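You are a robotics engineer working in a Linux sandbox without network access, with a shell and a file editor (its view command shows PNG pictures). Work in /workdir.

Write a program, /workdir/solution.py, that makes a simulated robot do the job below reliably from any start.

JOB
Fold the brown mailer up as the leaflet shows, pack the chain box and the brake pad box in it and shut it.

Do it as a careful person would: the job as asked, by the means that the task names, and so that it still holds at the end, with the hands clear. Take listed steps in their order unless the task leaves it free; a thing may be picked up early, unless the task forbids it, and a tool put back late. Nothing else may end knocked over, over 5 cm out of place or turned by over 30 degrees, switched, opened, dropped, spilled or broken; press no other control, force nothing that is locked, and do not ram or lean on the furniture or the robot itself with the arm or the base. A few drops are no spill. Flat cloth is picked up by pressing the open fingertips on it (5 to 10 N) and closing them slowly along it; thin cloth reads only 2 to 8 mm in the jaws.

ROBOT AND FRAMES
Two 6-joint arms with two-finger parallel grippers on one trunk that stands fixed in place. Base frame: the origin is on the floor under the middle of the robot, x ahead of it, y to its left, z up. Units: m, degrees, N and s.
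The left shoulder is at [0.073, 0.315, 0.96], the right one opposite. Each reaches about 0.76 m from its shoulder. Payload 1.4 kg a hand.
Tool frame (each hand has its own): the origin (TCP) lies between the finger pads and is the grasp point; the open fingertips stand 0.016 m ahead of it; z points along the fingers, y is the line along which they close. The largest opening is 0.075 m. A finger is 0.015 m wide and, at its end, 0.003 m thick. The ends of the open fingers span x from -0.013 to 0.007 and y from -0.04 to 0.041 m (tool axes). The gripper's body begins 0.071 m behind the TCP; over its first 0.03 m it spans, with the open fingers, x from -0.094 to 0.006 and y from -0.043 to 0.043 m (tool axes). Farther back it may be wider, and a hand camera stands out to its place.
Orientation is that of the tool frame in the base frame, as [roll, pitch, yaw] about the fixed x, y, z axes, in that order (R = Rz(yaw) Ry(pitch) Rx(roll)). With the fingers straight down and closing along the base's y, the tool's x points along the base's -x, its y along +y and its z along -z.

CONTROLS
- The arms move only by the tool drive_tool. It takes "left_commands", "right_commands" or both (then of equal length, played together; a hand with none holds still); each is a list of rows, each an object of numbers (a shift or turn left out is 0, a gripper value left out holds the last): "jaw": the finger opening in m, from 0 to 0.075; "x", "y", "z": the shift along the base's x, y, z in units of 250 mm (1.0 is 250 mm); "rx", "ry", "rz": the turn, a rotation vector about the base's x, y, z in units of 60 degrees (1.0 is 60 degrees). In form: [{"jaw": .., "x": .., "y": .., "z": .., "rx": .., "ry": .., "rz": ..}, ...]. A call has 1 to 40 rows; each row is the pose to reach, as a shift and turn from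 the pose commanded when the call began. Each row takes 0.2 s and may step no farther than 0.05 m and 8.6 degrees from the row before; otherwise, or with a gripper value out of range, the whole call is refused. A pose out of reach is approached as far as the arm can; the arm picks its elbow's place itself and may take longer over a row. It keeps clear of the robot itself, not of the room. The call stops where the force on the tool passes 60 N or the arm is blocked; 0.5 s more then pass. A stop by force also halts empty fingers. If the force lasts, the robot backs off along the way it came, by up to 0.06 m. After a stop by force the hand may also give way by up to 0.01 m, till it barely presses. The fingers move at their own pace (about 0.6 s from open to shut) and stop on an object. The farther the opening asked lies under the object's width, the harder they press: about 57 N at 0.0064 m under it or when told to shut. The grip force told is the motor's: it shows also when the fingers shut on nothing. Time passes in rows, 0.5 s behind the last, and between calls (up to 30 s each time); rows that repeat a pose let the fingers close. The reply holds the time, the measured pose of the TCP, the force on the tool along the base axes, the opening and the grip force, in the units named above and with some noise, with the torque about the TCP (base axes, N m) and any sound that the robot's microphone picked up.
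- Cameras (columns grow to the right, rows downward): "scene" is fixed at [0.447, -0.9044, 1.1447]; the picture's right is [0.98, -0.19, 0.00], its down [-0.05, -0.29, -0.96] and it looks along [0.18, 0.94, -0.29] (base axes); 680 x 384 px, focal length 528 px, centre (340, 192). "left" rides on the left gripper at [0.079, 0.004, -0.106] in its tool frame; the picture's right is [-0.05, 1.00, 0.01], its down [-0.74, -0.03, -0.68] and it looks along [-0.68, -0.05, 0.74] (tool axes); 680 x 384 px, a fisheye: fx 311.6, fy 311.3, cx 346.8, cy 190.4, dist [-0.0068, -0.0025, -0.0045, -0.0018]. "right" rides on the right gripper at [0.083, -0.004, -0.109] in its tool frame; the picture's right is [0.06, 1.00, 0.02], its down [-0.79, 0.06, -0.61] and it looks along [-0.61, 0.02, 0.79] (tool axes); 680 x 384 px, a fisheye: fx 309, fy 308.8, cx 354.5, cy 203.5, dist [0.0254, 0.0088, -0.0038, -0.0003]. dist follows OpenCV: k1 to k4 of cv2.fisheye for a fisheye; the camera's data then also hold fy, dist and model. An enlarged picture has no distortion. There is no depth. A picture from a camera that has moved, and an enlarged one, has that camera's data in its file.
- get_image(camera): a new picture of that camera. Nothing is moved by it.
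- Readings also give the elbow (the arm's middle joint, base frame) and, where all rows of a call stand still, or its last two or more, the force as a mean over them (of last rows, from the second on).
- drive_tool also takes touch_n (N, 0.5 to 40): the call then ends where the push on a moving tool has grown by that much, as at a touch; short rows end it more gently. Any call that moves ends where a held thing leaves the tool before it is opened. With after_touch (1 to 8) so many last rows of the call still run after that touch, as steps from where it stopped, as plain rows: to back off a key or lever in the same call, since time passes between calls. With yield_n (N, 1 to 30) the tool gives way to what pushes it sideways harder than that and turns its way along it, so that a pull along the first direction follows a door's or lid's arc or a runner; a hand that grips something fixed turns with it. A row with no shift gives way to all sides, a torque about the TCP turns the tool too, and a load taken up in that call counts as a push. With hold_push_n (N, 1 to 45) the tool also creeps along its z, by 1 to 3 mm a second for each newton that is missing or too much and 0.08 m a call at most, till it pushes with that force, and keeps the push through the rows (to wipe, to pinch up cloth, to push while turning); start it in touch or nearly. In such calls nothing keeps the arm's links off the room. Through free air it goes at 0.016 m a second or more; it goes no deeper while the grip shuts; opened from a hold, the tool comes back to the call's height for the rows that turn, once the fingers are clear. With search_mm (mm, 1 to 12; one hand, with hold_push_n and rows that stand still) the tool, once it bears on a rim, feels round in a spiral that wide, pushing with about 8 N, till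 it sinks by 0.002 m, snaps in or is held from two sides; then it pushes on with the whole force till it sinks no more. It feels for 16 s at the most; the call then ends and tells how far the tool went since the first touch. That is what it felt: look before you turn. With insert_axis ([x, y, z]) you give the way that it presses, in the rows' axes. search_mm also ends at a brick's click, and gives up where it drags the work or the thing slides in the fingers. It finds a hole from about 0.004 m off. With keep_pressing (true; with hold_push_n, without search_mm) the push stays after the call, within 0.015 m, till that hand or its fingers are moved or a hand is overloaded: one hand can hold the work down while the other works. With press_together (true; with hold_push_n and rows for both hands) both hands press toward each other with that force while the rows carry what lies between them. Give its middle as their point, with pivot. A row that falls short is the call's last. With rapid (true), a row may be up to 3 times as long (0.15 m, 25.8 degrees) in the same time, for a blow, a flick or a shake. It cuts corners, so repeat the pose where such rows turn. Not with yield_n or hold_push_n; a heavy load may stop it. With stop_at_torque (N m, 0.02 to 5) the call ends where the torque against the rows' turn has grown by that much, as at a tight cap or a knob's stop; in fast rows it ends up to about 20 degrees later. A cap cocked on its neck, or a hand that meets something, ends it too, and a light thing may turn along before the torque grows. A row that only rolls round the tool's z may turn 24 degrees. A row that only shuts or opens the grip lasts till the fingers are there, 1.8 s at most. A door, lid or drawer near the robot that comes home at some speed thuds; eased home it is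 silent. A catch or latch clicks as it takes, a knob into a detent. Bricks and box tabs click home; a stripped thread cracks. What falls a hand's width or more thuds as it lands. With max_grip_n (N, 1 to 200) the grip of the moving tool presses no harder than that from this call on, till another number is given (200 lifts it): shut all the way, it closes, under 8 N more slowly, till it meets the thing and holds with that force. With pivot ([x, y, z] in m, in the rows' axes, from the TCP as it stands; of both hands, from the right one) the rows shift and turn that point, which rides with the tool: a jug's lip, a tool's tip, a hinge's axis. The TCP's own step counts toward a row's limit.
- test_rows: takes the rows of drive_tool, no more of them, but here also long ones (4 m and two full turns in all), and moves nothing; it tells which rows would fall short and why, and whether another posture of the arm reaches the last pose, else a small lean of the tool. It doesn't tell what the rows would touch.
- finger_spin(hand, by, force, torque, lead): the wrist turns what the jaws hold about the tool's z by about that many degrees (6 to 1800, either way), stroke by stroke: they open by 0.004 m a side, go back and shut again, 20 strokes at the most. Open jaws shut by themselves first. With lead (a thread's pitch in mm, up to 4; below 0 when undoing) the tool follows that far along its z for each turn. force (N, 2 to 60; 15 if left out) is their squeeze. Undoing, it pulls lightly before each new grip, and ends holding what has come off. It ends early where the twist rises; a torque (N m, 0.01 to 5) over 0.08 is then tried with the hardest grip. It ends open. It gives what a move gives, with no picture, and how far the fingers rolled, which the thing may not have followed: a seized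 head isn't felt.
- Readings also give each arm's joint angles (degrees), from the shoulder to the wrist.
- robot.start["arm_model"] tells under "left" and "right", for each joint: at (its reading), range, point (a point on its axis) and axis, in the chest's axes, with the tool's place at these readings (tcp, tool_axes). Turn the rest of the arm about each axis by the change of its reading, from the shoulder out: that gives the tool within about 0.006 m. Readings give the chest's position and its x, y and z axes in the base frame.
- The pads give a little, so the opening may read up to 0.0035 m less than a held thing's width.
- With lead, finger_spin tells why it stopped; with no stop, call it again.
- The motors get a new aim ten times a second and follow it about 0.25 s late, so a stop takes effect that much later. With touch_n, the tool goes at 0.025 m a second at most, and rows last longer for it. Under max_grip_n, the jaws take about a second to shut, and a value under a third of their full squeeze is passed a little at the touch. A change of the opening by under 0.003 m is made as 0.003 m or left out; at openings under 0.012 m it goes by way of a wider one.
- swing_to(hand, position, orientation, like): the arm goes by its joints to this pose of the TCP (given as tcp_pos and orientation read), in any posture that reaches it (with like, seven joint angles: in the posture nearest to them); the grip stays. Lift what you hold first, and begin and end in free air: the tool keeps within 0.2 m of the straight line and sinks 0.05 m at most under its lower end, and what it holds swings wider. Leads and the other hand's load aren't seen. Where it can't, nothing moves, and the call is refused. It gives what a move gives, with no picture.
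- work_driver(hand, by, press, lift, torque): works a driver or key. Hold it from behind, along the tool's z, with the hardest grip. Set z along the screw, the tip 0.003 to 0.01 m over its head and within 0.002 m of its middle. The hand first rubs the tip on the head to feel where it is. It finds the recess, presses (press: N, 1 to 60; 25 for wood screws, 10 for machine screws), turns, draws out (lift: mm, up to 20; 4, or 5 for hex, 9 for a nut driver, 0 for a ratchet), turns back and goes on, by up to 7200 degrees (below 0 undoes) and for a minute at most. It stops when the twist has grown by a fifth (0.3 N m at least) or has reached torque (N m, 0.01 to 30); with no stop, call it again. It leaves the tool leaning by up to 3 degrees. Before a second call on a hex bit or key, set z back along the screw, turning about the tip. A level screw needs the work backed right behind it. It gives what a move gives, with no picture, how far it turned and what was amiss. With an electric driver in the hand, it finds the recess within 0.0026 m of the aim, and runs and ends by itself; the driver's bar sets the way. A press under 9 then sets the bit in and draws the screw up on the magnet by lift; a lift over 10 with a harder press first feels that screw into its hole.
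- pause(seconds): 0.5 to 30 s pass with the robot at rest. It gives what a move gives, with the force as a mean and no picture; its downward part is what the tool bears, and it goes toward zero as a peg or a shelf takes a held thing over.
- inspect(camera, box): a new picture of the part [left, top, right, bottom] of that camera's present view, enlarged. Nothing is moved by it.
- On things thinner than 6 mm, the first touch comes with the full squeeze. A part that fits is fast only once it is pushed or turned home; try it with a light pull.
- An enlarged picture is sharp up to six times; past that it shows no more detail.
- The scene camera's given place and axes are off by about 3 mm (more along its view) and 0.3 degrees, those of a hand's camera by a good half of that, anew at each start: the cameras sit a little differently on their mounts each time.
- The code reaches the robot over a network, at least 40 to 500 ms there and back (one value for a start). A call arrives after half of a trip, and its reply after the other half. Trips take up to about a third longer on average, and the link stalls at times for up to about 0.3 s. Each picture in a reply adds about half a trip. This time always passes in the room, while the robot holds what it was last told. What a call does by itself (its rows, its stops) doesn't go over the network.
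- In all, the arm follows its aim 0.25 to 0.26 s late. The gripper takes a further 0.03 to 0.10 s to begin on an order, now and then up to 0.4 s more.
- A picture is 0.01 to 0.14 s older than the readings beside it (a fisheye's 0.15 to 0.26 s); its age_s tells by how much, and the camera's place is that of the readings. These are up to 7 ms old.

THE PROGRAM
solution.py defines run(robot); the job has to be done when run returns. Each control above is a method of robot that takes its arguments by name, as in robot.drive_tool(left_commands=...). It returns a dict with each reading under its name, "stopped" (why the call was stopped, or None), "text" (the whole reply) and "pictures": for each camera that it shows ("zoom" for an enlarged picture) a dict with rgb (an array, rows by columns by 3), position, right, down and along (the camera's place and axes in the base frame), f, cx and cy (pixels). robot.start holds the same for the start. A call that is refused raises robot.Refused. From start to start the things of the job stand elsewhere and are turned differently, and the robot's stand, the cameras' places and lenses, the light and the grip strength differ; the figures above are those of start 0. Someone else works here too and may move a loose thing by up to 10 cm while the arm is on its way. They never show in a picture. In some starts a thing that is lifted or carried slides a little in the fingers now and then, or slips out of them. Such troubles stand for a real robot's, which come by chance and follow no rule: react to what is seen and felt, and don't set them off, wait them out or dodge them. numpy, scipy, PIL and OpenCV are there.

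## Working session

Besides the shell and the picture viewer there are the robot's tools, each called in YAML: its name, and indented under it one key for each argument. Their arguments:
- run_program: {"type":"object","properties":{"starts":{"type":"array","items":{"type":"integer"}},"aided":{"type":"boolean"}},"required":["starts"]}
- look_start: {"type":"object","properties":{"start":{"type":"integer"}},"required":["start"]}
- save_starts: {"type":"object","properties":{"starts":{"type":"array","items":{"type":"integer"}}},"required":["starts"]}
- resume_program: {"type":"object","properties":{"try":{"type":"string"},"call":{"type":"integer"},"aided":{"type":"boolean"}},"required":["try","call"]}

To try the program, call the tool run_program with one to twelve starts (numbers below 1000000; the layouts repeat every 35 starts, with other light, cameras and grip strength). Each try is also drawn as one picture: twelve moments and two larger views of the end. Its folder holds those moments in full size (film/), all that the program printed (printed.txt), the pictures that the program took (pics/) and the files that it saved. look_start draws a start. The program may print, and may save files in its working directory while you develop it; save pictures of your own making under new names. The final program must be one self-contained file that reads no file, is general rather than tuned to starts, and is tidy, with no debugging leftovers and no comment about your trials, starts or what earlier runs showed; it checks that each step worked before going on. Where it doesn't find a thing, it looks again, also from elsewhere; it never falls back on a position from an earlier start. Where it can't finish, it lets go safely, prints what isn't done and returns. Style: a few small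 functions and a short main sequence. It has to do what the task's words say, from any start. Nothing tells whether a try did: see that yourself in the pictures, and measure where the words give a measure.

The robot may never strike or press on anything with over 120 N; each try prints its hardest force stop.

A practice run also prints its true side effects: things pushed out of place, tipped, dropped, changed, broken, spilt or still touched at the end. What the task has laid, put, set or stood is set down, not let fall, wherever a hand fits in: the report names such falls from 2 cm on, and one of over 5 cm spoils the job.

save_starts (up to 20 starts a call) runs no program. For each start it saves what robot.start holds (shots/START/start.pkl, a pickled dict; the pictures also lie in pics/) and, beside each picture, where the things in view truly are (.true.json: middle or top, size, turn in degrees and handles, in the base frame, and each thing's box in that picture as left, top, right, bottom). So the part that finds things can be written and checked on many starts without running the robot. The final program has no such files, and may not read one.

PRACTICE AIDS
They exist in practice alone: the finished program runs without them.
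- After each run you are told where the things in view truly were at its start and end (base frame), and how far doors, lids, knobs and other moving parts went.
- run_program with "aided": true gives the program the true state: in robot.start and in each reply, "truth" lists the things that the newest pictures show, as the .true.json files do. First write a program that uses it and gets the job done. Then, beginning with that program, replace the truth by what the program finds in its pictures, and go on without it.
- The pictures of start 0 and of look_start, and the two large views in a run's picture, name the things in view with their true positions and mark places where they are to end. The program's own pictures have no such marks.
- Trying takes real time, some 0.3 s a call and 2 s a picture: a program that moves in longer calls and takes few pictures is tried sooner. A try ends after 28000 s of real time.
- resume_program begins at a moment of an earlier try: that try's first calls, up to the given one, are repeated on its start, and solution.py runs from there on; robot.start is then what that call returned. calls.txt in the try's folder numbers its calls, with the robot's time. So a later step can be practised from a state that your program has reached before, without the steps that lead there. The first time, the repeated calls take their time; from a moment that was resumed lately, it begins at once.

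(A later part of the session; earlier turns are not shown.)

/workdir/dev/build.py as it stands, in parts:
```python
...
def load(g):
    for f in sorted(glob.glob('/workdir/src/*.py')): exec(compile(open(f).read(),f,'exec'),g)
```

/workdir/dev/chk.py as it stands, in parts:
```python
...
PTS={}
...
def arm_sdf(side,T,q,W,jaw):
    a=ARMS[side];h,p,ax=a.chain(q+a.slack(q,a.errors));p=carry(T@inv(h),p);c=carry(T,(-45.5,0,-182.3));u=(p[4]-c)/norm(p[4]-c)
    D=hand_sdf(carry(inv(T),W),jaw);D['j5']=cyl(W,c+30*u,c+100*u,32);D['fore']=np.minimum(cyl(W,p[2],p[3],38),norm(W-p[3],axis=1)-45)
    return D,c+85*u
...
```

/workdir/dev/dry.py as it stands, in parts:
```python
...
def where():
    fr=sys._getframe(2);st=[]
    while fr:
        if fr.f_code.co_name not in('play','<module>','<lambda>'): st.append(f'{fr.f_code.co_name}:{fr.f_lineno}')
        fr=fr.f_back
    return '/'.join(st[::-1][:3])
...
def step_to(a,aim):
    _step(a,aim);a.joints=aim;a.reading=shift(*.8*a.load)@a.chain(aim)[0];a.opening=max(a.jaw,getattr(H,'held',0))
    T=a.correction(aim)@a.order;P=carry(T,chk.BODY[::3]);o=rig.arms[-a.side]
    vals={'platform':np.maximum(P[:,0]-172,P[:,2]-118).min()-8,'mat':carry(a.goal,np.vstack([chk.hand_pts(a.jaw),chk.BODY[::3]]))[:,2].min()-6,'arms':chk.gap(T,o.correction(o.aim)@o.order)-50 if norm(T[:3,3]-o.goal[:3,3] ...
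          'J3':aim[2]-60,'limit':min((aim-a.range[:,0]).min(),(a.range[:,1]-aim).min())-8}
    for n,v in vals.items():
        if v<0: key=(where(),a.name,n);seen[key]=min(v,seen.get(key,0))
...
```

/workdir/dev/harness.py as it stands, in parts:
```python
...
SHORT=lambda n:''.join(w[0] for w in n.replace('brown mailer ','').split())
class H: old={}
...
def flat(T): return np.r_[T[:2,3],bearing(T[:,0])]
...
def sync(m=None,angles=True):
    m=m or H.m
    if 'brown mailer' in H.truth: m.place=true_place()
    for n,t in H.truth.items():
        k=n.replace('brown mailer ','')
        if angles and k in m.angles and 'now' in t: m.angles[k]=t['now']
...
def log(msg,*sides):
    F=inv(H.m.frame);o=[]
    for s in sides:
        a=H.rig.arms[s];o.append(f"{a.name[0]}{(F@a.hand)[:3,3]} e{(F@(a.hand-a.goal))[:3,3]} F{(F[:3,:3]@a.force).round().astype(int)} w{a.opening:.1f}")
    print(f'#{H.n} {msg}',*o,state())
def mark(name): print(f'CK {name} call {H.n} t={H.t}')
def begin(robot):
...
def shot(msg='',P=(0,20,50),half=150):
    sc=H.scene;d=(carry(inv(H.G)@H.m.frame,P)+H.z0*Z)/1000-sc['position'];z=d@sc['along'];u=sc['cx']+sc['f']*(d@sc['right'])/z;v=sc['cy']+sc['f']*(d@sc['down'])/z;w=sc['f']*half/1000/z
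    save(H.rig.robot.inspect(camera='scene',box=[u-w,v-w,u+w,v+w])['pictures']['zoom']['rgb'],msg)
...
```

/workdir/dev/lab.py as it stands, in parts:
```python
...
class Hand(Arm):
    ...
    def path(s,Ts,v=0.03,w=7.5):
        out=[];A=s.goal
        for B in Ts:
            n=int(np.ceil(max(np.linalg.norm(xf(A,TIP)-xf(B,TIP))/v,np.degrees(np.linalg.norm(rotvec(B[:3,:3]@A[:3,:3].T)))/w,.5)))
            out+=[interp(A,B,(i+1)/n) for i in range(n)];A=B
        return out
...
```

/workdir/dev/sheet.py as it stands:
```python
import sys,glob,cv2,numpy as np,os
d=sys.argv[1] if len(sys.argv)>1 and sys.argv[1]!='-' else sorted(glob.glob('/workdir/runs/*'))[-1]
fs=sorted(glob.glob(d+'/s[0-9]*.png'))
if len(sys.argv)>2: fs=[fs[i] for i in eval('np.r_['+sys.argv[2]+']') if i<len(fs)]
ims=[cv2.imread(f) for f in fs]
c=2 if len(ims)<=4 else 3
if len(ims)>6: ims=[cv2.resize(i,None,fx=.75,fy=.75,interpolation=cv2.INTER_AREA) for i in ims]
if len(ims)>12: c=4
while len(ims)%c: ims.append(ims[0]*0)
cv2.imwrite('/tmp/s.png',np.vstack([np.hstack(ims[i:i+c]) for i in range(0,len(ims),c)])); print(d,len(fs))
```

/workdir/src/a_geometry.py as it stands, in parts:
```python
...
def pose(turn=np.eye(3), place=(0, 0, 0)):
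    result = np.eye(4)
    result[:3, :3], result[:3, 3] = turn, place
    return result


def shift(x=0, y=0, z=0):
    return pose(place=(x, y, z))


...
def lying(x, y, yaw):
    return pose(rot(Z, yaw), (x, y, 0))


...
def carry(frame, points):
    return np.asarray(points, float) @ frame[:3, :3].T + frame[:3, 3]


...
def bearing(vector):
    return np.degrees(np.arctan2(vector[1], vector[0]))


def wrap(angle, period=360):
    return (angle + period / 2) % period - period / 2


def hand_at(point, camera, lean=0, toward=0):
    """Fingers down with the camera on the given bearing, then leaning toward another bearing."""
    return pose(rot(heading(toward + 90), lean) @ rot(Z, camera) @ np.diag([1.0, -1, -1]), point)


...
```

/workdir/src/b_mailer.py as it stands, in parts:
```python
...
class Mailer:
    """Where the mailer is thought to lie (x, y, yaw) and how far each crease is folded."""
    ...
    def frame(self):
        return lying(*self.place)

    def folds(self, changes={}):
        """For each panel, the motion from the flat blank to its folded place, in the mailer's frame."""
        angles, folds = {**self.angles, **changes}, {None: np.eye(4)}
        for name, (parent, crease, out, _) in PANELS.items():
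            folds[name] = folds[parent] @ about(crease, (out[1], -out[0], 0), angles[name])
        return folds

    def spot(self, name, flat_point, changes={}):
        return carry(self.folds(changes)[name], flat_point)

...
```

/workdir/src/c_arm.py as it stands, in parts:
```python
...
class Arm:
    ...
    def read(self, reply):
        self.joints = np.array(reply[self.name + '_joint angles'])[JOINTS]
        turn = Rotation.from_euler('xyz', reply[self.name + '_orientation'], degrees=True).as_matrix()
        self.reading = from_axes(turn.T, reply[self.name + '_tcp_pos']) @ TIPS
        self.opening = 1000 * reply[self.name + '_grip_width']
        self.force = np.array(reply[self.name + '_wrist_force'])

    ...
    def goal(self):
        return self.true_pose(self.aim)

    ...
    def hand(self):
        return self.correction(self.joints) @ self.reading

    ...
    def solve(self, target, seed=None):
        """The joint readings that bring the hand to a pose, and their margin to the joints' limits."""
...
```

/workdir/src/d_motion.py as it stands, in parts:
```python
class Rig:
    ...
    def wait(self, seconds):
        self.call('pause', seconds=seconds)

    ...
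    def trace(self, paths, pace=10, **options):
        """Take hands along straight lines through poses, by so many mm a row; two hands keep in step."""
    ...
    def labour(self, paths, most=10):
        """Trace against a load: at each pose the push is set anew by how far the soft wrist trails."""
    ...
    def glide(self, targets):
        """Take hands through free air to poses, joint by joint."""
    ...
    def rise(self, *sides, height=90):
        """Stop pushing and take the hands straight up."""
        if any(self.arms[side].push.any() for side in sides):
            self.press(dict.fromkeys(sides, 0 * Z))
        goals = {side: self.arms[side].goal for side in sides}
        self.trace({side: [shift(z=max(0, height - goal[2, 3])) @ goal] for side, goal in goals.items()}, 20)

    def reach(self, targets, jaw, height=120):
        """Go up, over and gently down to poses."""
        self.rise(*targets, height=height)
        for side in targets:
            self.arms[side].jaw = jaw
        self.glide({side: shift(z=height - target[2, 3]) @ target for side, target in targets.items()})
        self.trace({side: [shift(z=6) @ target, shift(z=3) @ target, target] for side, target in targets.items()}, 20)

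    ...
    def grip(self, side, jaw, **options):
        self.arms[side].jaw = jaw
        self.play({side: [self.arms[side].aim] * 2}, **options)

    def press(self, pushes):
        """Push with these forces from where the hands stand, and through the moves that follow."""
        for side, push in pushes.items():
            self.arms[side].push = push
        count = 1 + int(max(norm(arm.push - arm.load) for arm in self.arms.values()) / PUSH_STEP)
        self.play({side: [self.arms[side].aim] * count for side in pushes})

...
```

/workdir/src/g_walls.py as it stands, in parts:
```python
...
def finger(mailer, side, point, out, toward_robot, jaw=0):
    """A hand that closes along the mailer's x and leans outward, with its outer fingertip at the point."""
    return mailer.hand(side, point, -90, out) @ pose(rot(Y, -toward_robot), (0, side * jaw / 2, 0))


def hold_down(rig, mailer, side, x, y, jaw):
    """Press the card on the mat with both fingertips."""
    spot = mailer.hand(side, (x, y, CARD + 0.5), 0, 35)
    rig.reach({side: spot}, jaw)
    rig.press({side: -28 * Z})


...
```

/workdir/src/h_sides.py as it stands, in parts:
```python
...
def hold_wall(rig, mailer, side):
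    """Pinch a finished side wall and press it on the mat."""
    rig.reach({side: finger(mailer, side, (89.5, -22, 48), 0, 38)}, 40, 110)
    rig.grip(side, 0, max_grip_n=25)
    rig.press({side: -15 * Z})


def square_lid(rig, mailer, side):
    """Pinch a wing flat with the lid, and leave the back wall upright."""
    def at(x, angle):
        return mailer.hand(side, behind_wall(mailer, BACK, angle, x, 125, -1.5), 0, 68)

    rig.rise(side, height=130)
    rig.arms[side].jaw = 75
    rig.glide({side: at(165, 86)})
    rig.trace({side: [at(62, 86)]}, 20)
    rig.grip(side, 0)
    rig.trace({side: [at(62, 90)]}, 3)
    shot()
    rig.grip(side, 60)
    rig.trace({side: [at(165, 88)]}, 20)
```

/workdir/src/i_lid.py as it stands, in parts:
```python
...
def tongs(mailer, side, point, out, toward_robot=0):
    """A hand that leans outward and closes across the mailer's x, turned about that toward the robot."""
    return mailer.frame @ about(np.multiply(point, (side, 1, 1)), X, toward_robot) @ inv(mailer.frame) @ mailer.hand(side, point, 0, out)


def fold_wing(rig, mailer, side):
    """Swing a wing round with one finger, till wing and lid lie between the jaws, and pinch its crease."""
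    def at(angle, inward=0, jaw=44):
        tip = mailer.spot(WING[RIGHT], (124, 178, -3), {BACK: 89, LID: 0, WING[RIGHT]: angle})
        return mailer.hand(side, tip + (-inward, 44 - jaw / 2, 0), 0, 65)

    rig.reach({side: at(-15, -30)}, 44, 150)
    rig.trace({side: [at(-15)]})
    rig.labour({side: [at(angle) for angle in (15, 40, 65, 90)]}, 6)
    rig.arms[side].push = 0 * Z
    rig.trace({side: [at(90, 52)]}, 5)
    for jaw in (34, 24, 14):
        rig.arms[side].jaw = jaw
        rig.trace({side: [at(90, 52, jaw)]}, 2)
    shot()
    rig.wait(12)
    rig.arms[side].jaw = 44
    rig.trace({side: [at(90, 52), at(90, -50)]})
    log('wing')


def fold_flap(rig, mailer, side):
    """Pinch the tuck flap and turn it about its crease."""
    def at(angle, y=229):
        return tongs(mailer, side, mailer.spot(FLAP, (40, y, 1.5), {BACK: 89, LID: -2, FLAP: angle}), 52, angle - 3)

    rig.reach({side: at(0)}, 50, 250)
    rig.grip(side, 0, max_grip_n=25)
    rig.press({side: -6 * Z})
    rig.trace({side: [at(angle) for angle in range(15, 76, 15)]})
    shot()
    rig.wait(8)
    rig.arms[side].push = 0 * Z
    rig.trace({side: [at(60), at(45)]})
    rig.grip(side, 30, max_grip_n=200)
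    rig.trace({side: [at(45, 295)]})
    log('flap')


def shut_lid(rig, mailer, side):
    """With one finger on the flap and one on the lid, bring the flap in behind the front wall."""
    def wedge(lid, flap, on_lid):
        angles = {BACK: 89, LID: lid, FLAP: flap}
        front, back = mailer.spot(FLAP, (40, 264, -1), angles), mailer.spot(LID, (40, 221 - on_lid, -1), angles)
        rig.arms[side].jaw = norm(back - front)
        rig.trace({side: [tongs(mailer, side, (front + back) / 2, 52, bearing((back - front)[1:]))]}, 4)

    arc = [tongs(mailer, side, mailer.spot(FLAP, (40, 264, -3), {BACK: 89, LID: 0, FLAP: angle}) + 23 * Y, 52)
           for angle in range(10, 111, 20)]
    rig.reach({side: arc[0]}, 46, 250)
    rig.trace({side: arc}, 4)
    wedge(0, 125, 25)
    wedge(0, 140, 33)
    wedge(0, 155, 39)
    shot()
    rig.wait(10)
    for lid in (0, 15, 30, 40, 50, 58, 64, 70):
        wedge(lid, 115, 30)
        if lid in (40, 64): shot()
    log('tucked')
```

```bash
cd /workdir && python - <<'E'
s=open('src/g_walls.py').read()
s=s.replace('''def hold_down''','''def aside(mailer, side, hand, height):
    """A hand, turned as it is, beside the mailer, where it can turn freely."""
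    return pose(hand[:3, :3], carry(mailer.frame, (240 * side, -40, height)))


def approach(rig, mailer, side, target, jaw, height=110):
    """Come in from beside the mailer, over a pose, and gently down to it."""
    rig.arms[side].jaw = jaw
    rig.glide({side: aside(mailer, side, target, height + 20)})
    rig.trace({side: [shift(z=up) @ target for up in (height - target[2, 3], 6, 3, 0)]}, 20)


def withdraw(rig, mailer, side, height=110):
    rig.rise(side, height=height)
    rig.trace({side: [aside(mailer, side, rig.arms[side].goal, height + 20)]}, 30)


def hold_down''',1)
open('src/g_walls.py','w').write(s)
s=open('src/h_sides.py').read()
s=s.replace("rig.reach({side: finger(mailer, side, (89.5, -22, 48), 0, 38)}, 40, 110)","approach(rig, mailer, side, finger(mailer, side, (89.5, -22, 48), 0, 38), 40, 90)")
s=s.replace('''def square_lid''','''def free_wall(rig, mailer, side):
    rig.press({side: 0 * Z})
    rig.grip(side, 30, max_grip_n=200)
    withdraw(rig, mailer, side, 90)


def square_lid''')
open('src/h_sides.py','w').write(s)
s=open('src/i_lid.py').read()
s=s.replace("rig.reach({side: at(-15, -30)}, 44, 150)","approach(rig, mailer, side, at(-15, -40), 44, 135)")
s=s.replace("    log('wing')","    mailer.angles[WING[side]] = 90\n    withdraw(rig, mailer, side)\n    log('wing')")
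s=s.replace("rig.reach({side: at(0)}, 50, 250)","approach(rig, mailer, side, at(0), 50, 245)")
s=s.replace("    log('flap')","    mailer.angles[FLAP] = 40\n    withdraw(rig, mailer, side, 245)\n    log('flap')")
s=s.replace("rig.reach({side: arc[0]}, 46, 250)","approach(rig, mailer, side, arc[0], 46, 240)")
open('src/i_lid.py','w').write(s)
s=open('dev/dry.py').read()
s=s.replace("    for n,v in vals.items():","""    fr=sys._getframe(1);names=set()
    while fr: names.add(fr.f_code.co_name);fr=fr.f_back
    free=names&{'approach','withdraw','glide','rise','reach'}
    if norm(a.goal[:2,3]-H.m.place[:2])<330:
        F=H.m.folds();W=np.vstack([carry(H.m.frame@F[n],P[::5]) for n,P in chk.PTS.items()]);N=np.concatenate([[n]*len(P[::5]) for n,P in chk.PTS.items()])
        for k,d in chk.arm_sdf(a.side,a.goal,aim,W,a.opening)[0].items():
            if k=='fing':
                if not free: continue
                d=np.where(carry(inv(a.goal),W)[:,2]>-12,99,d)
            vals[chk.SHORT(N[d.argmin()])+':'+k]=d.min()-1.5-6
    for n,v in vals.items():""")
s=s.replace("seen={}","seen={};chk.ARMS.update(rig.arms)")
open('dev/dry.py','w').write(s)
E
cat > solution.py <<'E'
import sys;sys.path.insert(0,'/workdir/dev')
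from harness import *
def run(robot):
    rig,m=begin(robot);L,R=rig.arms[LEFT],rig.arms[RIGHT];rig.talk=0
    S=lambda:sync(angles=False)
    m.angles.update({n:89.5 for n in PANELS if n not in(FLOOR,LID,FLAP,*WING.values())});m.angles[WING[1]]=13
    free_wall(rig,m,RIGHT);withdraw(rig,m,LEFT)
    for s,p,w,z in((LEFT,(486,253,136),52,3),(RIGHT,(362,-309,136),48,22)):
        x,y,a=flat(getattr(H,'G',np.eye(4))@lying(*p));home=bearing(rig.arms[s].points[0]-(x,y,0));a=home+wrap(a-home,180)
        rig.reach({s:hand_at((x,y,4),a,25,a)},75,110);rig.grip(s,0,max_grip_n=20);w=rig.arms[s].opening;rig.rise(s,height=110);H.held=52
        S();approach(rig,m,s,m.hand(s,(0,-5,z+6),0,25),0,100);log('put',s);H.held=0
        rig.grip(s,w+12,max_grip_n=200);withdraw(rig,m,s)
    shot();mark('packed')
    for s in (RIGHT,LEFT):
        S();hold_wall(rig,m,-s)
        S();fold_wing(rig,m,s)
        free_wall(rig,m,-s)
    mark('wings')
    S();fold_flap(rig,m,RIGHT);mark('flap')
    S();shut_lid(rig,m,RIGHT)
E
python dev/dry.py 058/324
```

```text
run:7/free_wall:80/press:118 right rw:body -7
run:7/free_wall:80/press:118 right tf:j5 -7
run:7/free_wall:81/grip:111 right rw:body -7
run:7/free_wall:81/grip:111 right tf:j5 -7
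run:7/free_wall:82/withdraw:21 right row:fing -4
run:11/approach:17/trace:59 left tf:j5 -31
run:11/approach:17/trace:59 left fw:fing -3
run:12/grip:111/rows:91 left tf:j5 -31
run:12/withdraw:21/rise:89 left tf:j5 -30
run:11/approach:17/trace:59 right tf:j5 -32
run:12/grip:111/rows:91 right tf:j5 -32
run:12/withdraw:21/rise:89 right tf:j5 -17
calls 354Traceback (most recent call last):
  File "/workdir/dev/dry.py", line 44, in <module>
    try: g['run'](None)
         ~~~~~~~~^^^^^^
  File "solution.py", line 16, in run
    S();fold_wing(rig,m,s)
        ~~~~~~~~~^^^^^^^^^
  File "/workdir/src/i_lid.py", line 14, in fold_wing
    approach(rig, mailer, side, at(-15, -40), 44, 135)
    ~~~~~~~~^^^^^^^^^^^^^^^^^^^^^^^^^^^^^^^^^^^^^^^^^^
  File "/workdir/src/g_walls.py", line 16, in approach
    rig.glide({side: aside(mailer, side, target, height + 20)})
    ~~~~~~~~~^^^^^^^^^^^^^^^^^^^^^^^^^^^^^^^^^^^^^^^^^^^^^^^^^^
  File "/workdir/src/d_motion.py", line 75, in glide
    arm, end = self.arms[side], self.joints_for(side, target)
                                ~~~~~~~~~~~~~~~^^^^^^^^^^^^^^
  File "/workdir/src/d_motion.py", line 44, in joints_for
    raise Trouble('a place is out of reach for the %s hand' % self.arms[side].name)
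harness.Trouble: a place is out of reach for the right hand
```

```bash
cd /workdir/dev && cat > t.py <<'E'
from chk import *
A={'wing':lambda m,p:m.hand(1,p,0,65),'wing2':lambda m,p:m.hand(1,p,-15,60,-15),'flap':lambda m,p:tongs(m,1,p,52),'flap45':lambda m,p:tongs(m,1,p,52,45),'pack':lambda m,p:tongs(m,1,p,25,14),'hold':lambda m,p:finger(m,1,p,0,38),'earB':lambda m,p:m.hand(1,p,-90,53,-10),'earB2':lambda m,p:m.hand(1,p,-90,53,-45),'earF':lambda m,p:m.hand(1,p,0,44,-45),'cf':lambda m,p:m.hand(1,p,0,42,-65),'wipe':lambda m,p:finger(m,1,p,-8,25),'hd':lambda m,p:m.hand(1,p,0,35),'scoop':lambda m,p:finger(m,1,p,70,22)}
for pl in((405,0,-90),(419,-23,-90),(440,0,-90)):
  m=Mailer(pl)
  for g in((240,-40,130),(210,-30,130),(200,0,130),(200,0,260)):
    o=[]
    for k,f in A.items():
        q,mg=ARMS[1].solve(f(m,g));j=np.minimum(q-ARMS[1].range[:,0],ARMS[1].range[:,1]-q).argmin()
        if mg<15:o.append(f'{k}:{mg:.0f}(J{j+1})')
    print(pl,g,*o)
m=Mailer((405,0,-90))
for p in((165,65,125),(124,58,125),(85,12,125),(33,34,125)): print(p,ARMS[1].solve(m.hand(1,p,0,65)),ARMS[1].solve(m.hand(1,p,0,50))[0])
E
python t.py
```

```text
(405, 0, -90) (240, -40, 130) wing:-6(J6) flap:12(J6) flap45:5(J6)
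(405, 0, -90) (210, -30, 130) wing:5(J6)
(405, 0, -90) (200, 0, 130) wing:11(J6)
(405, 0, -90) (200, 0, 260) wing:-0(J4) flap:6(J4) hd:8(J4)
(419, -23, -90) (240, -40, 130) wing:-11(J6) flap:6(J6) flap45:-4(J6)
(419, -23, -90) (210, -30, 130) wing:-1(J6) flap:15(J6) flap45:11(J6)
(419, -23, -90) (200, 0, 130) wing:4(J6)
(419, -23, -90) (200, 0, 260) wing:-9(J4) flap:0(J4) earB:13(J4) hd:4(J4)
(440, 0, -90) (240, -40, 130) wing:-3(J6) flap:13(J6) flap45:9(J6)
(440, 0, -90) (210, -30, 130) wing:7(J6)
(440, 0, -90) (200, 0, 130) wing:12(J6)
(440, 0, -90) (200, 0, 260) wing:-3(J4) flap:3(J4) hd:4(J4)
(165, 65, 125) (array([ -2.,  39.,  89.,  54.,  25., -94.]), np.float64(22.65351753872909)) [  3.  35.  89.  52.  40. -85.]
(124, 58, 125) (array([  4.,  35.,  97.,  39.,  25., -80.]), np.float64(22.87575276636767)) [  9.  32.  93.  43.  40. -76.]
(85, 12, 125) (array([ 11.,  25., 114.,  18.,  27., -65.]), np.float64(24.6364457672463)) [ 16.  24. 107.  30.  42. -65.]
(33, 34, 125) (array([ 18.,  30., 108.,   8.,  30., -53.]), np.float64(27.776518804390605)) [ 22.  30.  98.  27.  44. -57.]
```

```bash
cd /workdir && sed -i 's/(240 \* side, -40, height)/(185 * side, -15, height)/' src/g_walls.py && sed -i 's/44 - jaw \/ 2, 0), 0, 65)/44 - jaw \/ 2, 0), 0, 62)/; s/at(90, -50)/at(90, -30)/' src/i_lid.py && sed -i 's/m.hand(s,(0,-5,z+6),0,25)/tongs(m,s,(0,12,z+12),22,14)/' solution.py && python dev/dry.py 058/324 2>&1 | grep -v '^ *[~^]*$' | tail -30
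```

```text
run:7/free_wall:80/press:118 right tf:j5 -7
run:7/free_wall:81/grip:111 right rw:body -7
run:7/free_wall:81/grip:111 right tf:j5 -7
run:7/free_wall:82/withdraw:21 right row:fing -4
run:11/approach:17/trace:59 left tf:j5 -8
run:11/approach:17/trace:59 left fw:fing -2
run:12/grip:111/rows:91 left tf:j5 -7
run:11/approach:17/trace:59 right tf:j5 -4
run:12/grip:111/rows:91 right tf:j5 -4
run:16/fold_wing:18/trace:59 right tf:body -3
run:16/fold_wing:21/trace:59 right tf:body -3
run:16/fold_wing:25/trace:59 right tf:body -3
run:16/fold_wing:18/trace:59 left tf:body -3
run:16/fold_wing:21/trace:59 left tf:body -3
run:16/fold_wing:25/trace:59 left tf:body -3
calls 396
Traceback (most recent call last):
  File "/workdir/dev/dry.py", line 44, in <module>
    try: g['run'](None)
  File "solution.py", line 19, in run
    S();fold_flap(rig,m,RIGHT);mark('flap')
  File "/workdir/src/i_lid.py", line 36, in fold_flap
    approach(rig, mailer, side, at(0), 50, 245)
  File "/workdir/src/g_walls.py", line 16, in approach
    rig.glide({side: aside(mailer, side, target, height + 20)})
  File "/workdir/src/d_motion.py", line 75, in glide
    arm, end = self.arms[side], self.joints_for(side, target)
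  File "/workdir/src/d_motion.py", line 44, in joints_for
    raise Trouble('a place is out of reach for the %s hand' % self.arms[side].name)
harness.Trouble: a place is out of reach for the right hand
```

```bash
cd /workdir && python - <<'E'
s=open('src/g_walls.py').read()
a=s.index("def aside");b=s.index("def hold_down")
s=s[:a]+'''def way_out(mailer, side, hand, height):
    """From a pose up, outward and to a place beside the mailer where a hand can turn freely."""
    x, y, z = carry(inv(mailer.frame), hand[:3, 3])
    z = max(z, height)
    stops = (x, y, z), (side * max(side * x, 150), y, z), (185 * side, -15, 130)
    return [pose(hand[:3, :3], point) for point in carry(mailer.frame, stops)]


def approach(rig, mailer, side, target, jaw, height=110):
    *way, beside = way_out(mailer, side, target, height)
    rig.arms[side].jaw = jaw
    rig.glide({side: beside})
    rig.trace({side: way[::-1] + [shift(z=up) @ target for up in (6, 3, 0)]}, 20)


def withdraw(rig, mailer, side, height=110):
    if rig.arms[side].load.any():
        rig.press({side: 0 * Z})
    rig.trace({side: way_out(mailer, side, rig.arms[side].goal, height)}, 25)


'''+s[b:]
open('src/g_walls.py','w').write(s)
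E
sed -i 's/50, 245)/50)/; s/46, 240)/46)/; s/side, 245)/side)/; s/44, 135)/44)/; /at(45, 295)/d' src/i_lid.py;  python dev/dry.py 058/324 2>&1 | grep -v '^ *[~^]*$' | grep -v 'run:\(7\|11\|12\)' | tail -30
```

```text
run:16/fold_wing:18/trace:59 right tf:body -3
run:16/fold_wing:21/trace:59 right tf:body -3
run:16/fold_wing:25/trace:59 right tf:body -3
run:16/fold_wing:18/trace:59 left tf:body -3
run:16/fold_wing:21/trace:59 left tf:body -3
run:16/fold_wing:25/trace:59 left tf:body -3
calls 412
```

resume_program:
  try: "058_start1"
  call: 324
  aided: true

```text
start 1: the program crashed; ended at 759 s after 50 calls; force stops 0; side effects: wm box lid is still touched; wm box right dust is still touched; wm box front is still touched; wm box flap is still touched; picture: runs/060_start1/film.png
truly, at the start (base frame, m): brown mailer middle [0.404, -0.023, 0.743], turned -88.0 degrees; chain box middle [0.486, 0.253, 0.751], turned 136.0 degrees; brown mailer inside top [0.408, -0.022, 0.744], turned -88.0 degrees; brake pad box middle [0.362, -0.309, 0.75], turned 136.0 degrees; brown mailer left front ear middle [0.315, 0.088, 0.743], turned to -0.0 degrees (shut 90.0, open 0.0); brown mailer right front ear middle [0.324, -0.14, 0.743], turned to -0.0 degrees (shut 90.0, open 0.0); brown mailer right wall top middle [0.41, -0.182, 0.743], turned to 0.0 degrees (shut 90.0, open 0.0); brown mailer right inner wall middle [0.411, -0.217, 0.743], turned to 0.0 degrees (shut 90.0, open 0.0); brown mailer left outer wall middle [0.399, 0.102, 0.743], turned to -0.0 degrees (shut 90.0, open 0.0); brown mailer right outer wall middle [0.409, -0.147, 0.743], turned to -0.0 degrees (shut 90.0, open 0.0); brown mailer left wall top middle [0.398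, 0.137, 0.743], turned to 0.0 degrees (shut 90.0, open 0.0); brown mailer front wall middle [0.319, -0.026, 0.743], turned to 0.0 degrees (shut 90.0, open 0.0); brown mailer left inner wall middle [0.396, 0.171, 0.743], turned to 0.0 degrees (shut 90.0, open 0.0); brown mailer left back ear middle [0.483, 0.094, 0.743], turned to 0.0 degrees (shut 90.0, open 0.0); brown mailer right back ear middle [0.492, -0.133, 0.743], turned to 0.0 degrees (shut 90.0, open 0.0); brown mailer back wall middle [0.489, -0.019, 0.743], turned to -0.0 degrees (shut 90.0, open 0.0)
truly, at the end (base frame, m): brown mailer middle [0.38, -0.217, 0.786], turned -141.0 degrees; chain box middle [0.385, -0.245, 0.771], turned 39.0 degrees; brown mailer inside top [0.382, -0.22, 0.783], turned -141.0 degrees; brake pad box middle [0.375, -0.275, 0.778], turned -141.0 degrees; brown mailer right lid wing middle [0.375, -0.312, 0.825], turned to 140.7 degrees (shut 90.0, open 0.0); brown mailer lid middle [0.434, -0.283, 0.826], turned to 61.9 degrees (shut 90.0, open 0.0); brown mailer right wall top middle [0.343, -0.314, 0.823], turned to 80.6 degrees (shut 90.0, open 0.0); brown mailer right inner wall middle [0.33, -0.292, 0.805], turned to 98.7 degrees (shut 90.0, open 0.0); brown mailer tuck flap middle [0.435, -0.284, 0.906], turned to -7.5 degrees (shut 90.0, open 0.0); brown mailer right outer wall middle [0.324, -0.296, 0.804], turned to 89.6 degrees (shut 90.0, open 0.0); brown mailer right back ear middle [0.34, -0.31, 0.778], turned to 89.4 degrees (shut 90.0, open 0.0); brown mailer front wall middle [0.376, -0.212, 0.847], turned to 91.2 degrees (shut 90.0, open 0.0); brown mailer back wall middle [0.418, -0.263, 0.758], turned to 83.4 degrees (shut 90.0, open 0.0); brown mailer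 left wall top middle [0.483, -0.2, 0.823], turned to 72.8 degrees (shut 90.0, open 0.0); brown mailer left inner wall middle [0.464, -0.183, 0.806], turned to 106.3 degrees (shut 90.0, open 0.0); brown mailer left front ear middle [0.454, -0.165, 0.827], turned to 89.5 degrees (shut 90.0, open 0.0)
truly, parts that move: brown mailer left front ear turns from 90 (shut) to 0 (open) degrees: -0 at the start, -0 to 89.5 on the way, 89.5 at the end; brown mailer right front ear turns from 90 (shut) to 0 (open) degrees: -0 at the start, -0 to 89.5 on the way, 89.5 at the end; brown mailer right wall top turns from 90 (shut) to 0 (open) degrees: 0 at the start, 0 to 82.7 on the way, 80.6 at the end; brown mailer right inner wall turns from 90 (shut) to 0 (open) degrees: 0 at the start, 0 to 98.8 on the way, 98.7 at the end; brown mailer left outer wall turns from 90 (shut) to 0 (open) degrees: -0 at the start, -0 to 89.8 on the way, 89.7 at the end; brown mailer right outer wall turns from 90 (shut) to 0 (open) degrees: -0 at the start, -0 to 89.7 on the way, 89.6 at the end; brown mailer left wall top turns from 90 (shut) to 0 (open) degrees: 0 at the start, 0 to 79.5 on the way, 72.8 at the end; brown mailer front wall turns from 90 (shut) to 0 (open) degrees: 0 at the start, 0 to 91.2 on the way, 91.2 at the end
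resume mismatch 0.0
#335 put l[-1.9  9.2 14.2] e[-1.9 -2.7 -0.8] F[1 1 3] w51.9 M[ 2. -1.  1.] bw=89 fw=89 lfe=90 liw=100 low=90 lwt=80 l=-1 rbe=90 rfe=90 riw=98 rlw=13 row=90 rwt=82
#344 put r[ 2.   7.3 31.4] e[ 2.  -4.7 -2.6] F[ 0 -2  0] w48.8 M[0. 0. 0.] bw=89 fw=89 lfe=90 liw=100 low=90 lwt=80 l=-2 rbe=90 rfe=90 riw=98 row=90 rwt=82
CK packed call 347 t=693.4
#366 wing M[ 98.1 -19.2  -7. ] tilt13 fw=89 lbe=90 lfe=90 liw=106 low=90 lwt=74 l=-12 rbe=90 rlw=122 rwt=82
  >>#369 stopped in row 8 (right hand): the held thing left the tool; the commanded pose is now the measured one
  >>#374 right hand out of reach, approached as far as the arm can: row 5 (row 5: the arm would meet the robot's body; short by 0.004 m and 1.0 degrees)
Traceback (most recent call last):
  File "solution.py", line 16, in run
    S();fold_wing(rig,m,s)
        ~~~~~~~~~^^^^^^^^^
  File "/workdir/src/i_lid.py", line 14, in fold_wing
    approach(rig, mailer, side, at(-15, -40), 44)
    ~~~~~~~~^^^^^^^^^^^^^^^^^^^^^^^^^^^^^^^^^^^^^
  File "/workdir/src/g_walls.py", line 19, in approach
    rig.glide({side: beside})
    ~~~~~~~~~^^^^^^^^^^^^^^^^
  File "/workdir/src/d_motion.py", line 75, in glide
    arm, end = self.arms[side], self.joints_for(side, target)
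                                ~~~~~~~~~~~~~~~^^^^^^^^^^^^^^
  File "/workdir/src/d_motion.py", line 44, in joints_for
    raise Trouble('a place is out of reach for the %s hand' % self.arms[side].name)
harness.Trouble: a place is out of reach for the left hand
```

```bash
cd /workdir && dev/tr | grep -v '| $' | cut -c1-150; python dev/sheet.py
```

```text
#325 R[80 -11 34] e[-2 2 -1] w9 | M[411 -27 -90]
#326 R[83 -15 33] e[1 -3 -2] w30 | M[412 -29 -89] fw=89
#327 R[188 -18 127] e[2 -3 -3] w30 | bw=89
#335 L[-2 9 14] e[-2 -3 -1] w52 | M[411 -31 -88]
#336 L[-1 10 15] e[-1 -2 0] w63 | M[407 -30 -87] l=-3
#337 L[-184 -17 124] e[1 -2 -6] w64 | l=-2
#355 R[124 68 122] e[1 -4 -4] w44 | rlw=20
#356 R[119 58 124] e[2 4 -1] p[0 1 1] w44 | rlw=30
#357 R[105 43 124] e[1 1 -3] p[0 0 1] w44 | rlw=59 l=2
#358 R[85 35 128] e[-1 -1 2] p[-1 0 2] w44 | rlw=90
#359 R[38 33 121] e[3 -3 -5] w44 | rlw=130 l=-0
#360 R[38 41 121] e[3 0 -5] w41 | M[410 -29 -85] rlw=133
#362 R[37 45 121] e[2 -7 -5] w40 | rlw=135 l=-3
#365 L[-42 -33 46] e[46 -11 -2] p[0 0 -15] w13 R[102 25 129] e[-15 -12 3] w47 | M[399 -83 -90] rlw=124 lwt=74 liw=105 l=-7 tilt=2
#366 L[2 -42 62] e[90 -20 14] p[0 0 -15] w21 R[161 -7 146] e[-24 8 16] w48 | M[393 -128 -94] rlw=122 l=-12 tilt=13
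#367 L[0 -31 70] e[88 -9 22] w21 R[159 -3 150] e[-26 12 20] w49 | M[403 -123 -95] tilt=15
#369 L[-186 -16 128] e[-1 -1 -2] w30 R[182 -21 132] e[-3 -6 2] w44 | M[325 -217 -68] rlw=152 l=-10 tf=2 bw=91 tilt=0
#369 >> stopped in row 8 (right hand): the held thing left the tool; the commanded pose is now the measured one
#370 L[-185 -15 129] e[0 0 -1] w30 R[184 -19 132] e[-1 -4 2] w44 | M[328 -218 -69] rlw=150
#371 L[-329 183 129] e[0 0 -1] w30 R[159 -6 137] e[-26 9 7] w41 | M[311 -316 -117] rlw=164 l=-15 tf=-8 tilt=7
#372 R[110 45 104] e[20 67 56] w42 | M[368 -237 -122] rlw=160 l=41 tf=-11 bw=86 tilt=28
#373 R[100 31 89] e[10 53 41] w43 | M[372 -221 -139] rlw=144 l=60 tf=-7 tilt=53
#374 R[96 23 81] e[6 45 33] p[0 0 -15] w44 | M[371 -219 -141] rlw=141 l=62 fw=91 bw=83
#374 >> right hand out of reach, approached as far as the arm can: row 5 (row 5: the arm would meet the robot's body; short by 0.004 m and 1.0 degrees
/workdir/runs/060_start1 2
```

View /tmp/s.png

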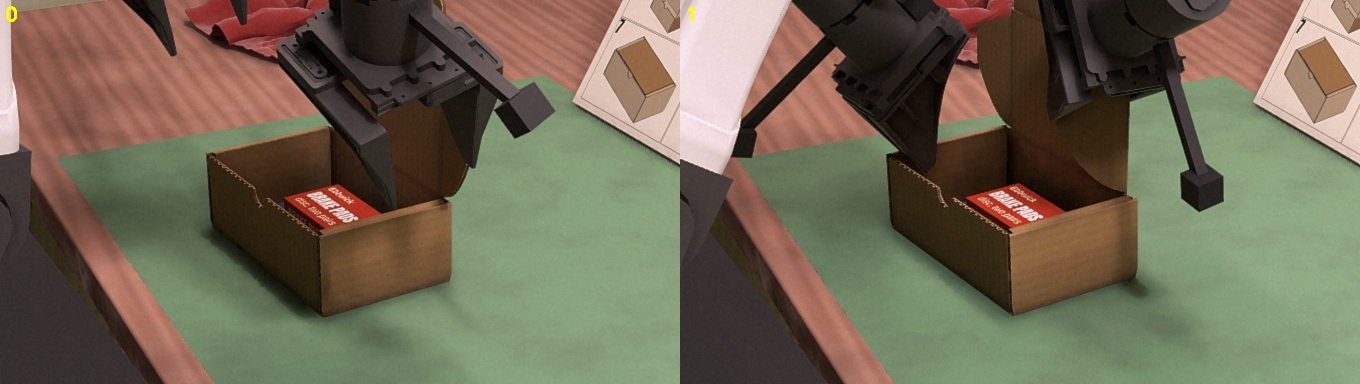

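```bash
cd /workdir
python - <<'E'
s=open('src/i_lid.py').read()
a=s.index("def fold_wing");b=s.index("def fold_flap")
s=s[:a]+'''def fold_wing(rig, mailer, side):
    """Swing a wing round with one fingertip; the other finger comes to back the lid."""
    def at(angle, jaw=None):
        tip = mailer.spot(WING[RIGHT], (122, 178, -2), {BACK: 89, LID: 0, WING[RIGHT]: angle})
        rig.arms[side].jaw = jaw = jaw or (58 - tip[1] if angle > 90 else 43)
        return mailer.hand(side, tip + jaw / 2 * Y, 0, 62)

    approach(rig, mailer, side, at(-15), 43)
    for angle in (15, 40, 65, 90, 110, 125, 140, 152, 162):
        rig.labour({side: [at(angle)]}, 6)
    shot()
    rig.wait(12)
    rig.arms[side].push = 0 * Z
    for jaw in (35, 55, 75):
        rig.arms[side].jaw = jaw
        rig.trace({side: [mailer.hand(side, (50, 60 - jaw / 2, 125), 0, 62)]}, 4)
    mailer.angles[WING[side]] = 90
    withdraw(rig, mailer, side)
    log('wing')


'''+s[b:]
open('src/i_lid.py','w').write(s)
E
cat > solution.py <<'E'
import sys;sys.path.insert(0,'/workdir/dev')
from harness import *
def run(robot):
    rig,m=begin(robot);L,R=rig.arms[LEFT],rig.arms[RIGHT];rig.talk=0
    S=lambda:sync(angles=False)
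    for s in (RIGHT,LEFT):
        S();hold_wall(rig,m,-s)
        S();fold_wing(rig,m,s)
        free_wall(rig,m,-s)
    mark('wings')
    S();fold_flap(rig,m,RIGHT);mark('flap')
    S();shut_lid(rig,m,RIGHT)
E
python dev/dry.py 060/347
```

```text
run:7/hold_wall:76/press:118 left platform -3
run:8/fold_wing:15/approach:19 right limit -3
run:8/fold_wing:15/approach:20 right limit 0
run:8/fold_wing:25/withdraw:26 right tf:fing -3
run:8/fold_wing:25/withdraw:26 right rw:fing -3
run:8/fold_wing:25/withdraw:26 right limit -3
run:8/fold_wing:25/withdraw:26 left tf:fing -3
run:8/fold_wing:25/withdraw:26 left lw:fing -3
run:12/shut_lid:58/approach:20 right limit 0
calls 416
```

resume_program:
  try: "060_start1"
  call: 347
  aided: true

```text
start 1: the program ran to its end; ended at 869 s after 76 calls; force stops 0; side effects: wm box lid is still touched; picture: runs/061_start1/film.png
truly, at the start (base frame, m): brown mailer middle [0.404, -0.023, 0.743], turned -88.0 degrees; chain box middle [0.486, 0.253, 0.751], turned 136.0 degrees; brown mailer inside top [0.408, -0.022, 0.744], turned -88.0 degrees; brake pad box middle [0.362, -0.309, 0.75], turned 136.0 degrees; brown mailer left front ear middle [0.315, 0.088, 0.743], turned to -0.0 degrees (shut 90.0, open 0.0); brown mailer right front ear middle [0.324, -0.14, 0.743], turned to -0.0 degrees (shut 90.0, open 0.0); brown mailer right wall top middle [0.41, -0.182, 0.743], turned to 0.0 degrees (shut 90.0, open 0.0); brown mailer right inner wall middle [0.411, -0.217, 0.743], turned to 0.0 degrees (shut 90.0, open 0.0); brown mailer left outer wall middle [0.399, 0.102, 0.743], turned to -0.0 degrees (shut 90.0, open 0.0); brown mailer right outer wall middle [0.409, -0.147, 0.743], turned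 to -0.0 degrees (shut 90.0, open 0.0); brown mailer left wall top middle [0.398, 0.137, 0.743], turned to 0.0 degrees (shut 90.0, open 0.0); brown mailer front wall middle [0.319, -0.026, 0.743], turned to 0.0 degrees (shut 90.0, open 0.0); brown mailer left inner wall middle [0.396, 0.171, 0.743], turned to 0.0 degrees (shut 90.0, open 0.0); brown mailer left back ear middle [0.483, 0.094, 0.743], turned to 0.0 degrees (shut 90.0, open 0.0); brown mailer right back ear middle [0.492, -0.133, 0.743], turned to 0.0 degrees (shut 90.0, open 0.0); brown mailer back wall middle [0.489, -0.019, 0.743], turned to -0.0 degrees (shut 90.0, open 0.0)
truly, at the end (base frame, m): brown mailer middle [0.403, -0.025, 0.743], turned -93.0 degrees; chain box middle [0.417, -0.026, 0.754], turned 85.0 degrees; brown mailer right wall top middle [0.398, -0.115, 0.806], turned to 81.1 degrees (shut 90.0, open 0.0); brown mailer lid middle [0.403, -0.025, 0.808], turned to 86.5 degrees (shut 90.0, open 0.0); brown mailer right lid wing middle [0.397, -0.107, 0.785], turned to 89.5 degrees (shut 90.0, open 0.0); brown mailer right inner wall middle [0.398, -0.111, 0.776], turned to 98.1 degrees (shut 90.0, open 0.0); brown mailer right outer wall middle [0.398, -0.118, 0.775], turned to 89.6 degrees (shut 90.0, open 0.0); brown mailer tuck flap middle [0.328, -0.02, 0.794], turned to 36.7 degrees (shut 90.0, open 0.0); brown mailer front wall middle [0.349, -0.022, 0.774], turned to 89.8 degrees (shut 90.0, open 0.0); brown mailer right back ear middle [0.427, -0.117, 0.772], turned to 89.5 degrees (shut 90.0, open 0.0); brown mailer back wall middle [0.456, -0.028, 0.774], turned to 91.2 degrees (shut 90.0, open 0.0); brown mailer left wall top middle [0.408, 0.065, 0.807], turned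 to 78.2 degrees (shut 90.0, open 0.0); brown mailer left lid wing middle [0.407, 0.055, 0.785], turned to 95.7 degrees (shut 90.0, open 0.0); brown mailer left outer wall middle [0.409, 0.069, 0.775], turned to 89.7 degrees (shut 90.0, open 0.0); brown mailer left front ear middle [0.378, 0.067, 0.773], turned to 89.5 degrees (shut 90.0, open 0.0); brown mailer left inner wall middle [0.408, 0.061, 0.776], turned to 101.0 degrees (shut 90.0, open 0.0)
truly, parts that move: brown mailer left front ear turns from 90 (shut) to 0 (open) degrees: -0 at the start, -0 to 89.7 on the way, 89.5 at the end; brown mailer right front ear turns from 90 (shut) to 0 (open) degrees: -0 at the start, -0 to 89.5 on the way, 89.5 at the end; brown mailer right wall top turns from 90 (shut) to 0 (open) degrees: 0 at the start, 0 to 82.7 on the way, 81.1 at the end; brown mailer right inner wall turns from 90 (shut) to 0 (open) degrees: 0 at the start, 0 to 98.4 on the way, 98.1 at the end; brown mailer left outer wall turns from 90 (shut) to 0 (open) degrees: -0 at the start, -0 to 90.2 on the way, 89.7 at the end; brown mailer right outer wall turns from 90 (shut) to 0 (open) degrees: -0 at the start, -0 to 90 on the way, 89.6 at the end; brown mailer left wall top turns from 90 (shut) to 0 (open) degrees: 0 at the start, 0 to 79.5 on the way, 78.2 at the end; brown mailer front wall turns from 90 (shut) to 0 (open) degrees: 0 at the start, 0 to 89.8 on the way, 89.8 at the end
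resume mismatch 0.14
#367 wing M[0. 0. 0.] bw=90 fw=89 lbe=90 lfe=90 liw=101 low=90 lwt=79 rfe=90 rlw=95 row=90 rwt=82
#391 wing M[0. 0. 0.] bw=90 fw=90 lfe=90 llw=96 low=90 lwt=78 l=-1 rbe=90 rfe=90 riw=98 rlw=95 row=90 rwt=82
CK wings call 394 t=799.9
#404 flap M[-2.9  2.2 -1. ] lbe=90 lfe=90 liw=101 llw=96 low=90 lwt=78 rbe=90 rfe=90 riw=98 rlw=90 row=90 rwt=81 tf=40
CK flap call 404 t=830.9
#422 tucked M[  0.5 -14.   -5. ] bw=91 fw=90 llw=96 low=90 lwt=78 l=86 rbe=90 rfe=90 riw=98 rlw=90 row=90 rwt=81 tf=37
```

```bash
cd /workdir && dev/tr | grep -v '| $' | cut -c1-150; python dev/sheet.py
```

```text
#353 R[122 68 122] e[1 -3 -3] w42 | rlw=21
#354 R[116 57 123] e[1 2 -2] p[0 1 1] w42 | rlw=34
#355 R[105 45 124] e[2 2 -2] p[0 0 1] w42 | rlw=57 l=2
#356 R[84 35 127] e[-2 -3 1] p[-1 0 2] w42 | rlw=92
#357 R[71 37 128] e[-1 -1 2] p[0 1 2] w40 | rlw=111 l=-1
#358 R[62 40 128] e[0 0 2] p[0 1 2] w37 | rlw=125
#359 R[55 45 128] e[0 2 2] p[0 1 2] w30 | rlw=142
#360 R[49 46 128] e[0 0 2] p[0 1 2] w24 | rlw=150
#361 R[45 49 128] e[0 0 2] p[0 1 2] w17 | rlw=161
#364 R[50 39 123] e[0 -3 -2] w36 | rlw=138
#365 R[50 29 122] e[0 -4 -3] w55 | rlw=96
#369 L[-89 -23 47] e[0 -1 -1] w30 | lwt=78
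#373 R[89 -26 46] e[-1 -4 -2] w9 | M[407 -28 -87]
#377 L[-123 72 124] e[-2 2 -1] w43 | llw=6
#378 L[-119 58 124] e[-4 3 -2] w42 | llw=24
#379 L[-104 42 123] e[-2 -1 -3] p[1 -1 1] w43 | llw=57 l=3
#380 L[-84 35 128] e[2 -3 2] p[2 -1 2] w43 | llw=90
#381 L[-70 34 129] e[2 -3 3] p[2 0 2] w40 | llw=110 l=-0
#382 L[-61 38 129] e[2 -2 3] p[2 0 1] w36 | llw=125
#383 L[-53 42 129] e[1 -1 3] p[2 1 1] w30 | llw=139
#384 L[-49 47 128] e[0 1 2] p[2 1 0] w23 | llw=151
#385 L[-46 49 126] e[0 0 0] p[2 1 0] w17 | llw=160
#388 L[-51 40 122] e[-1 -2 -3] w36 | llw=136
#389 L[-52 31 122] e[-2 -1 -3] w55 | llw=109
#390 L[-52 22 122] e[-2 -1 -3] w75 | llw=96
#397 R[41 57 174] e[1 -4 -2] w2 | tf=-2
#399 R[40 48 167] e[0 -5 -4] p[0 0 -6] w2 | tf=70 l=3
#402 R[39 52 173] e[-1 -3 -1] w2 | M[408 -25 -87] tf=42 l=1
#403 R[39 53 173] e[-1 -2 -1] w30 | tf=40
#404 R[182 -18 129] e[-3 -3 -1] w30 | rlw=90
#407 R[36 37 163] e[-4 -1 4] w46 | M[409 -27 -88] l=22 bw=91
#408 R[38 42 149] e[-2 2 4] w39 | M[407 -27 -88]
#409 R[39 43 139] e[-1 1 3] w32 | M[403 -27 -89] l=16
#410 R[39 45 132] e[-1 -2 2] w23 | l=15
#413 R[42 37 143] e[1 -1 -3] w45 | M[389 -27 -96] l=10
#414 R[37 19 141] e[-3 2 2] w45 | l=23
#415 R[36 2 133] e[-4 2 7] w45 | l=38
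#416 R[34 -11 121] e[-6 0 5] w45 | l=53
#418 R[34 -20 109] e[-6 -1 5] w45 | l=66
#419 R[35 -26 97] e[-5 -3 4] w45 | l=78
#420 R[35 -29 89] e[-5 -4 4] w45 | l=86
#422 R[34 -26 90] e[-6 2 14] w45 | M[395 -27 -93] tf=37
/workdir/runs/061_start1 6
```

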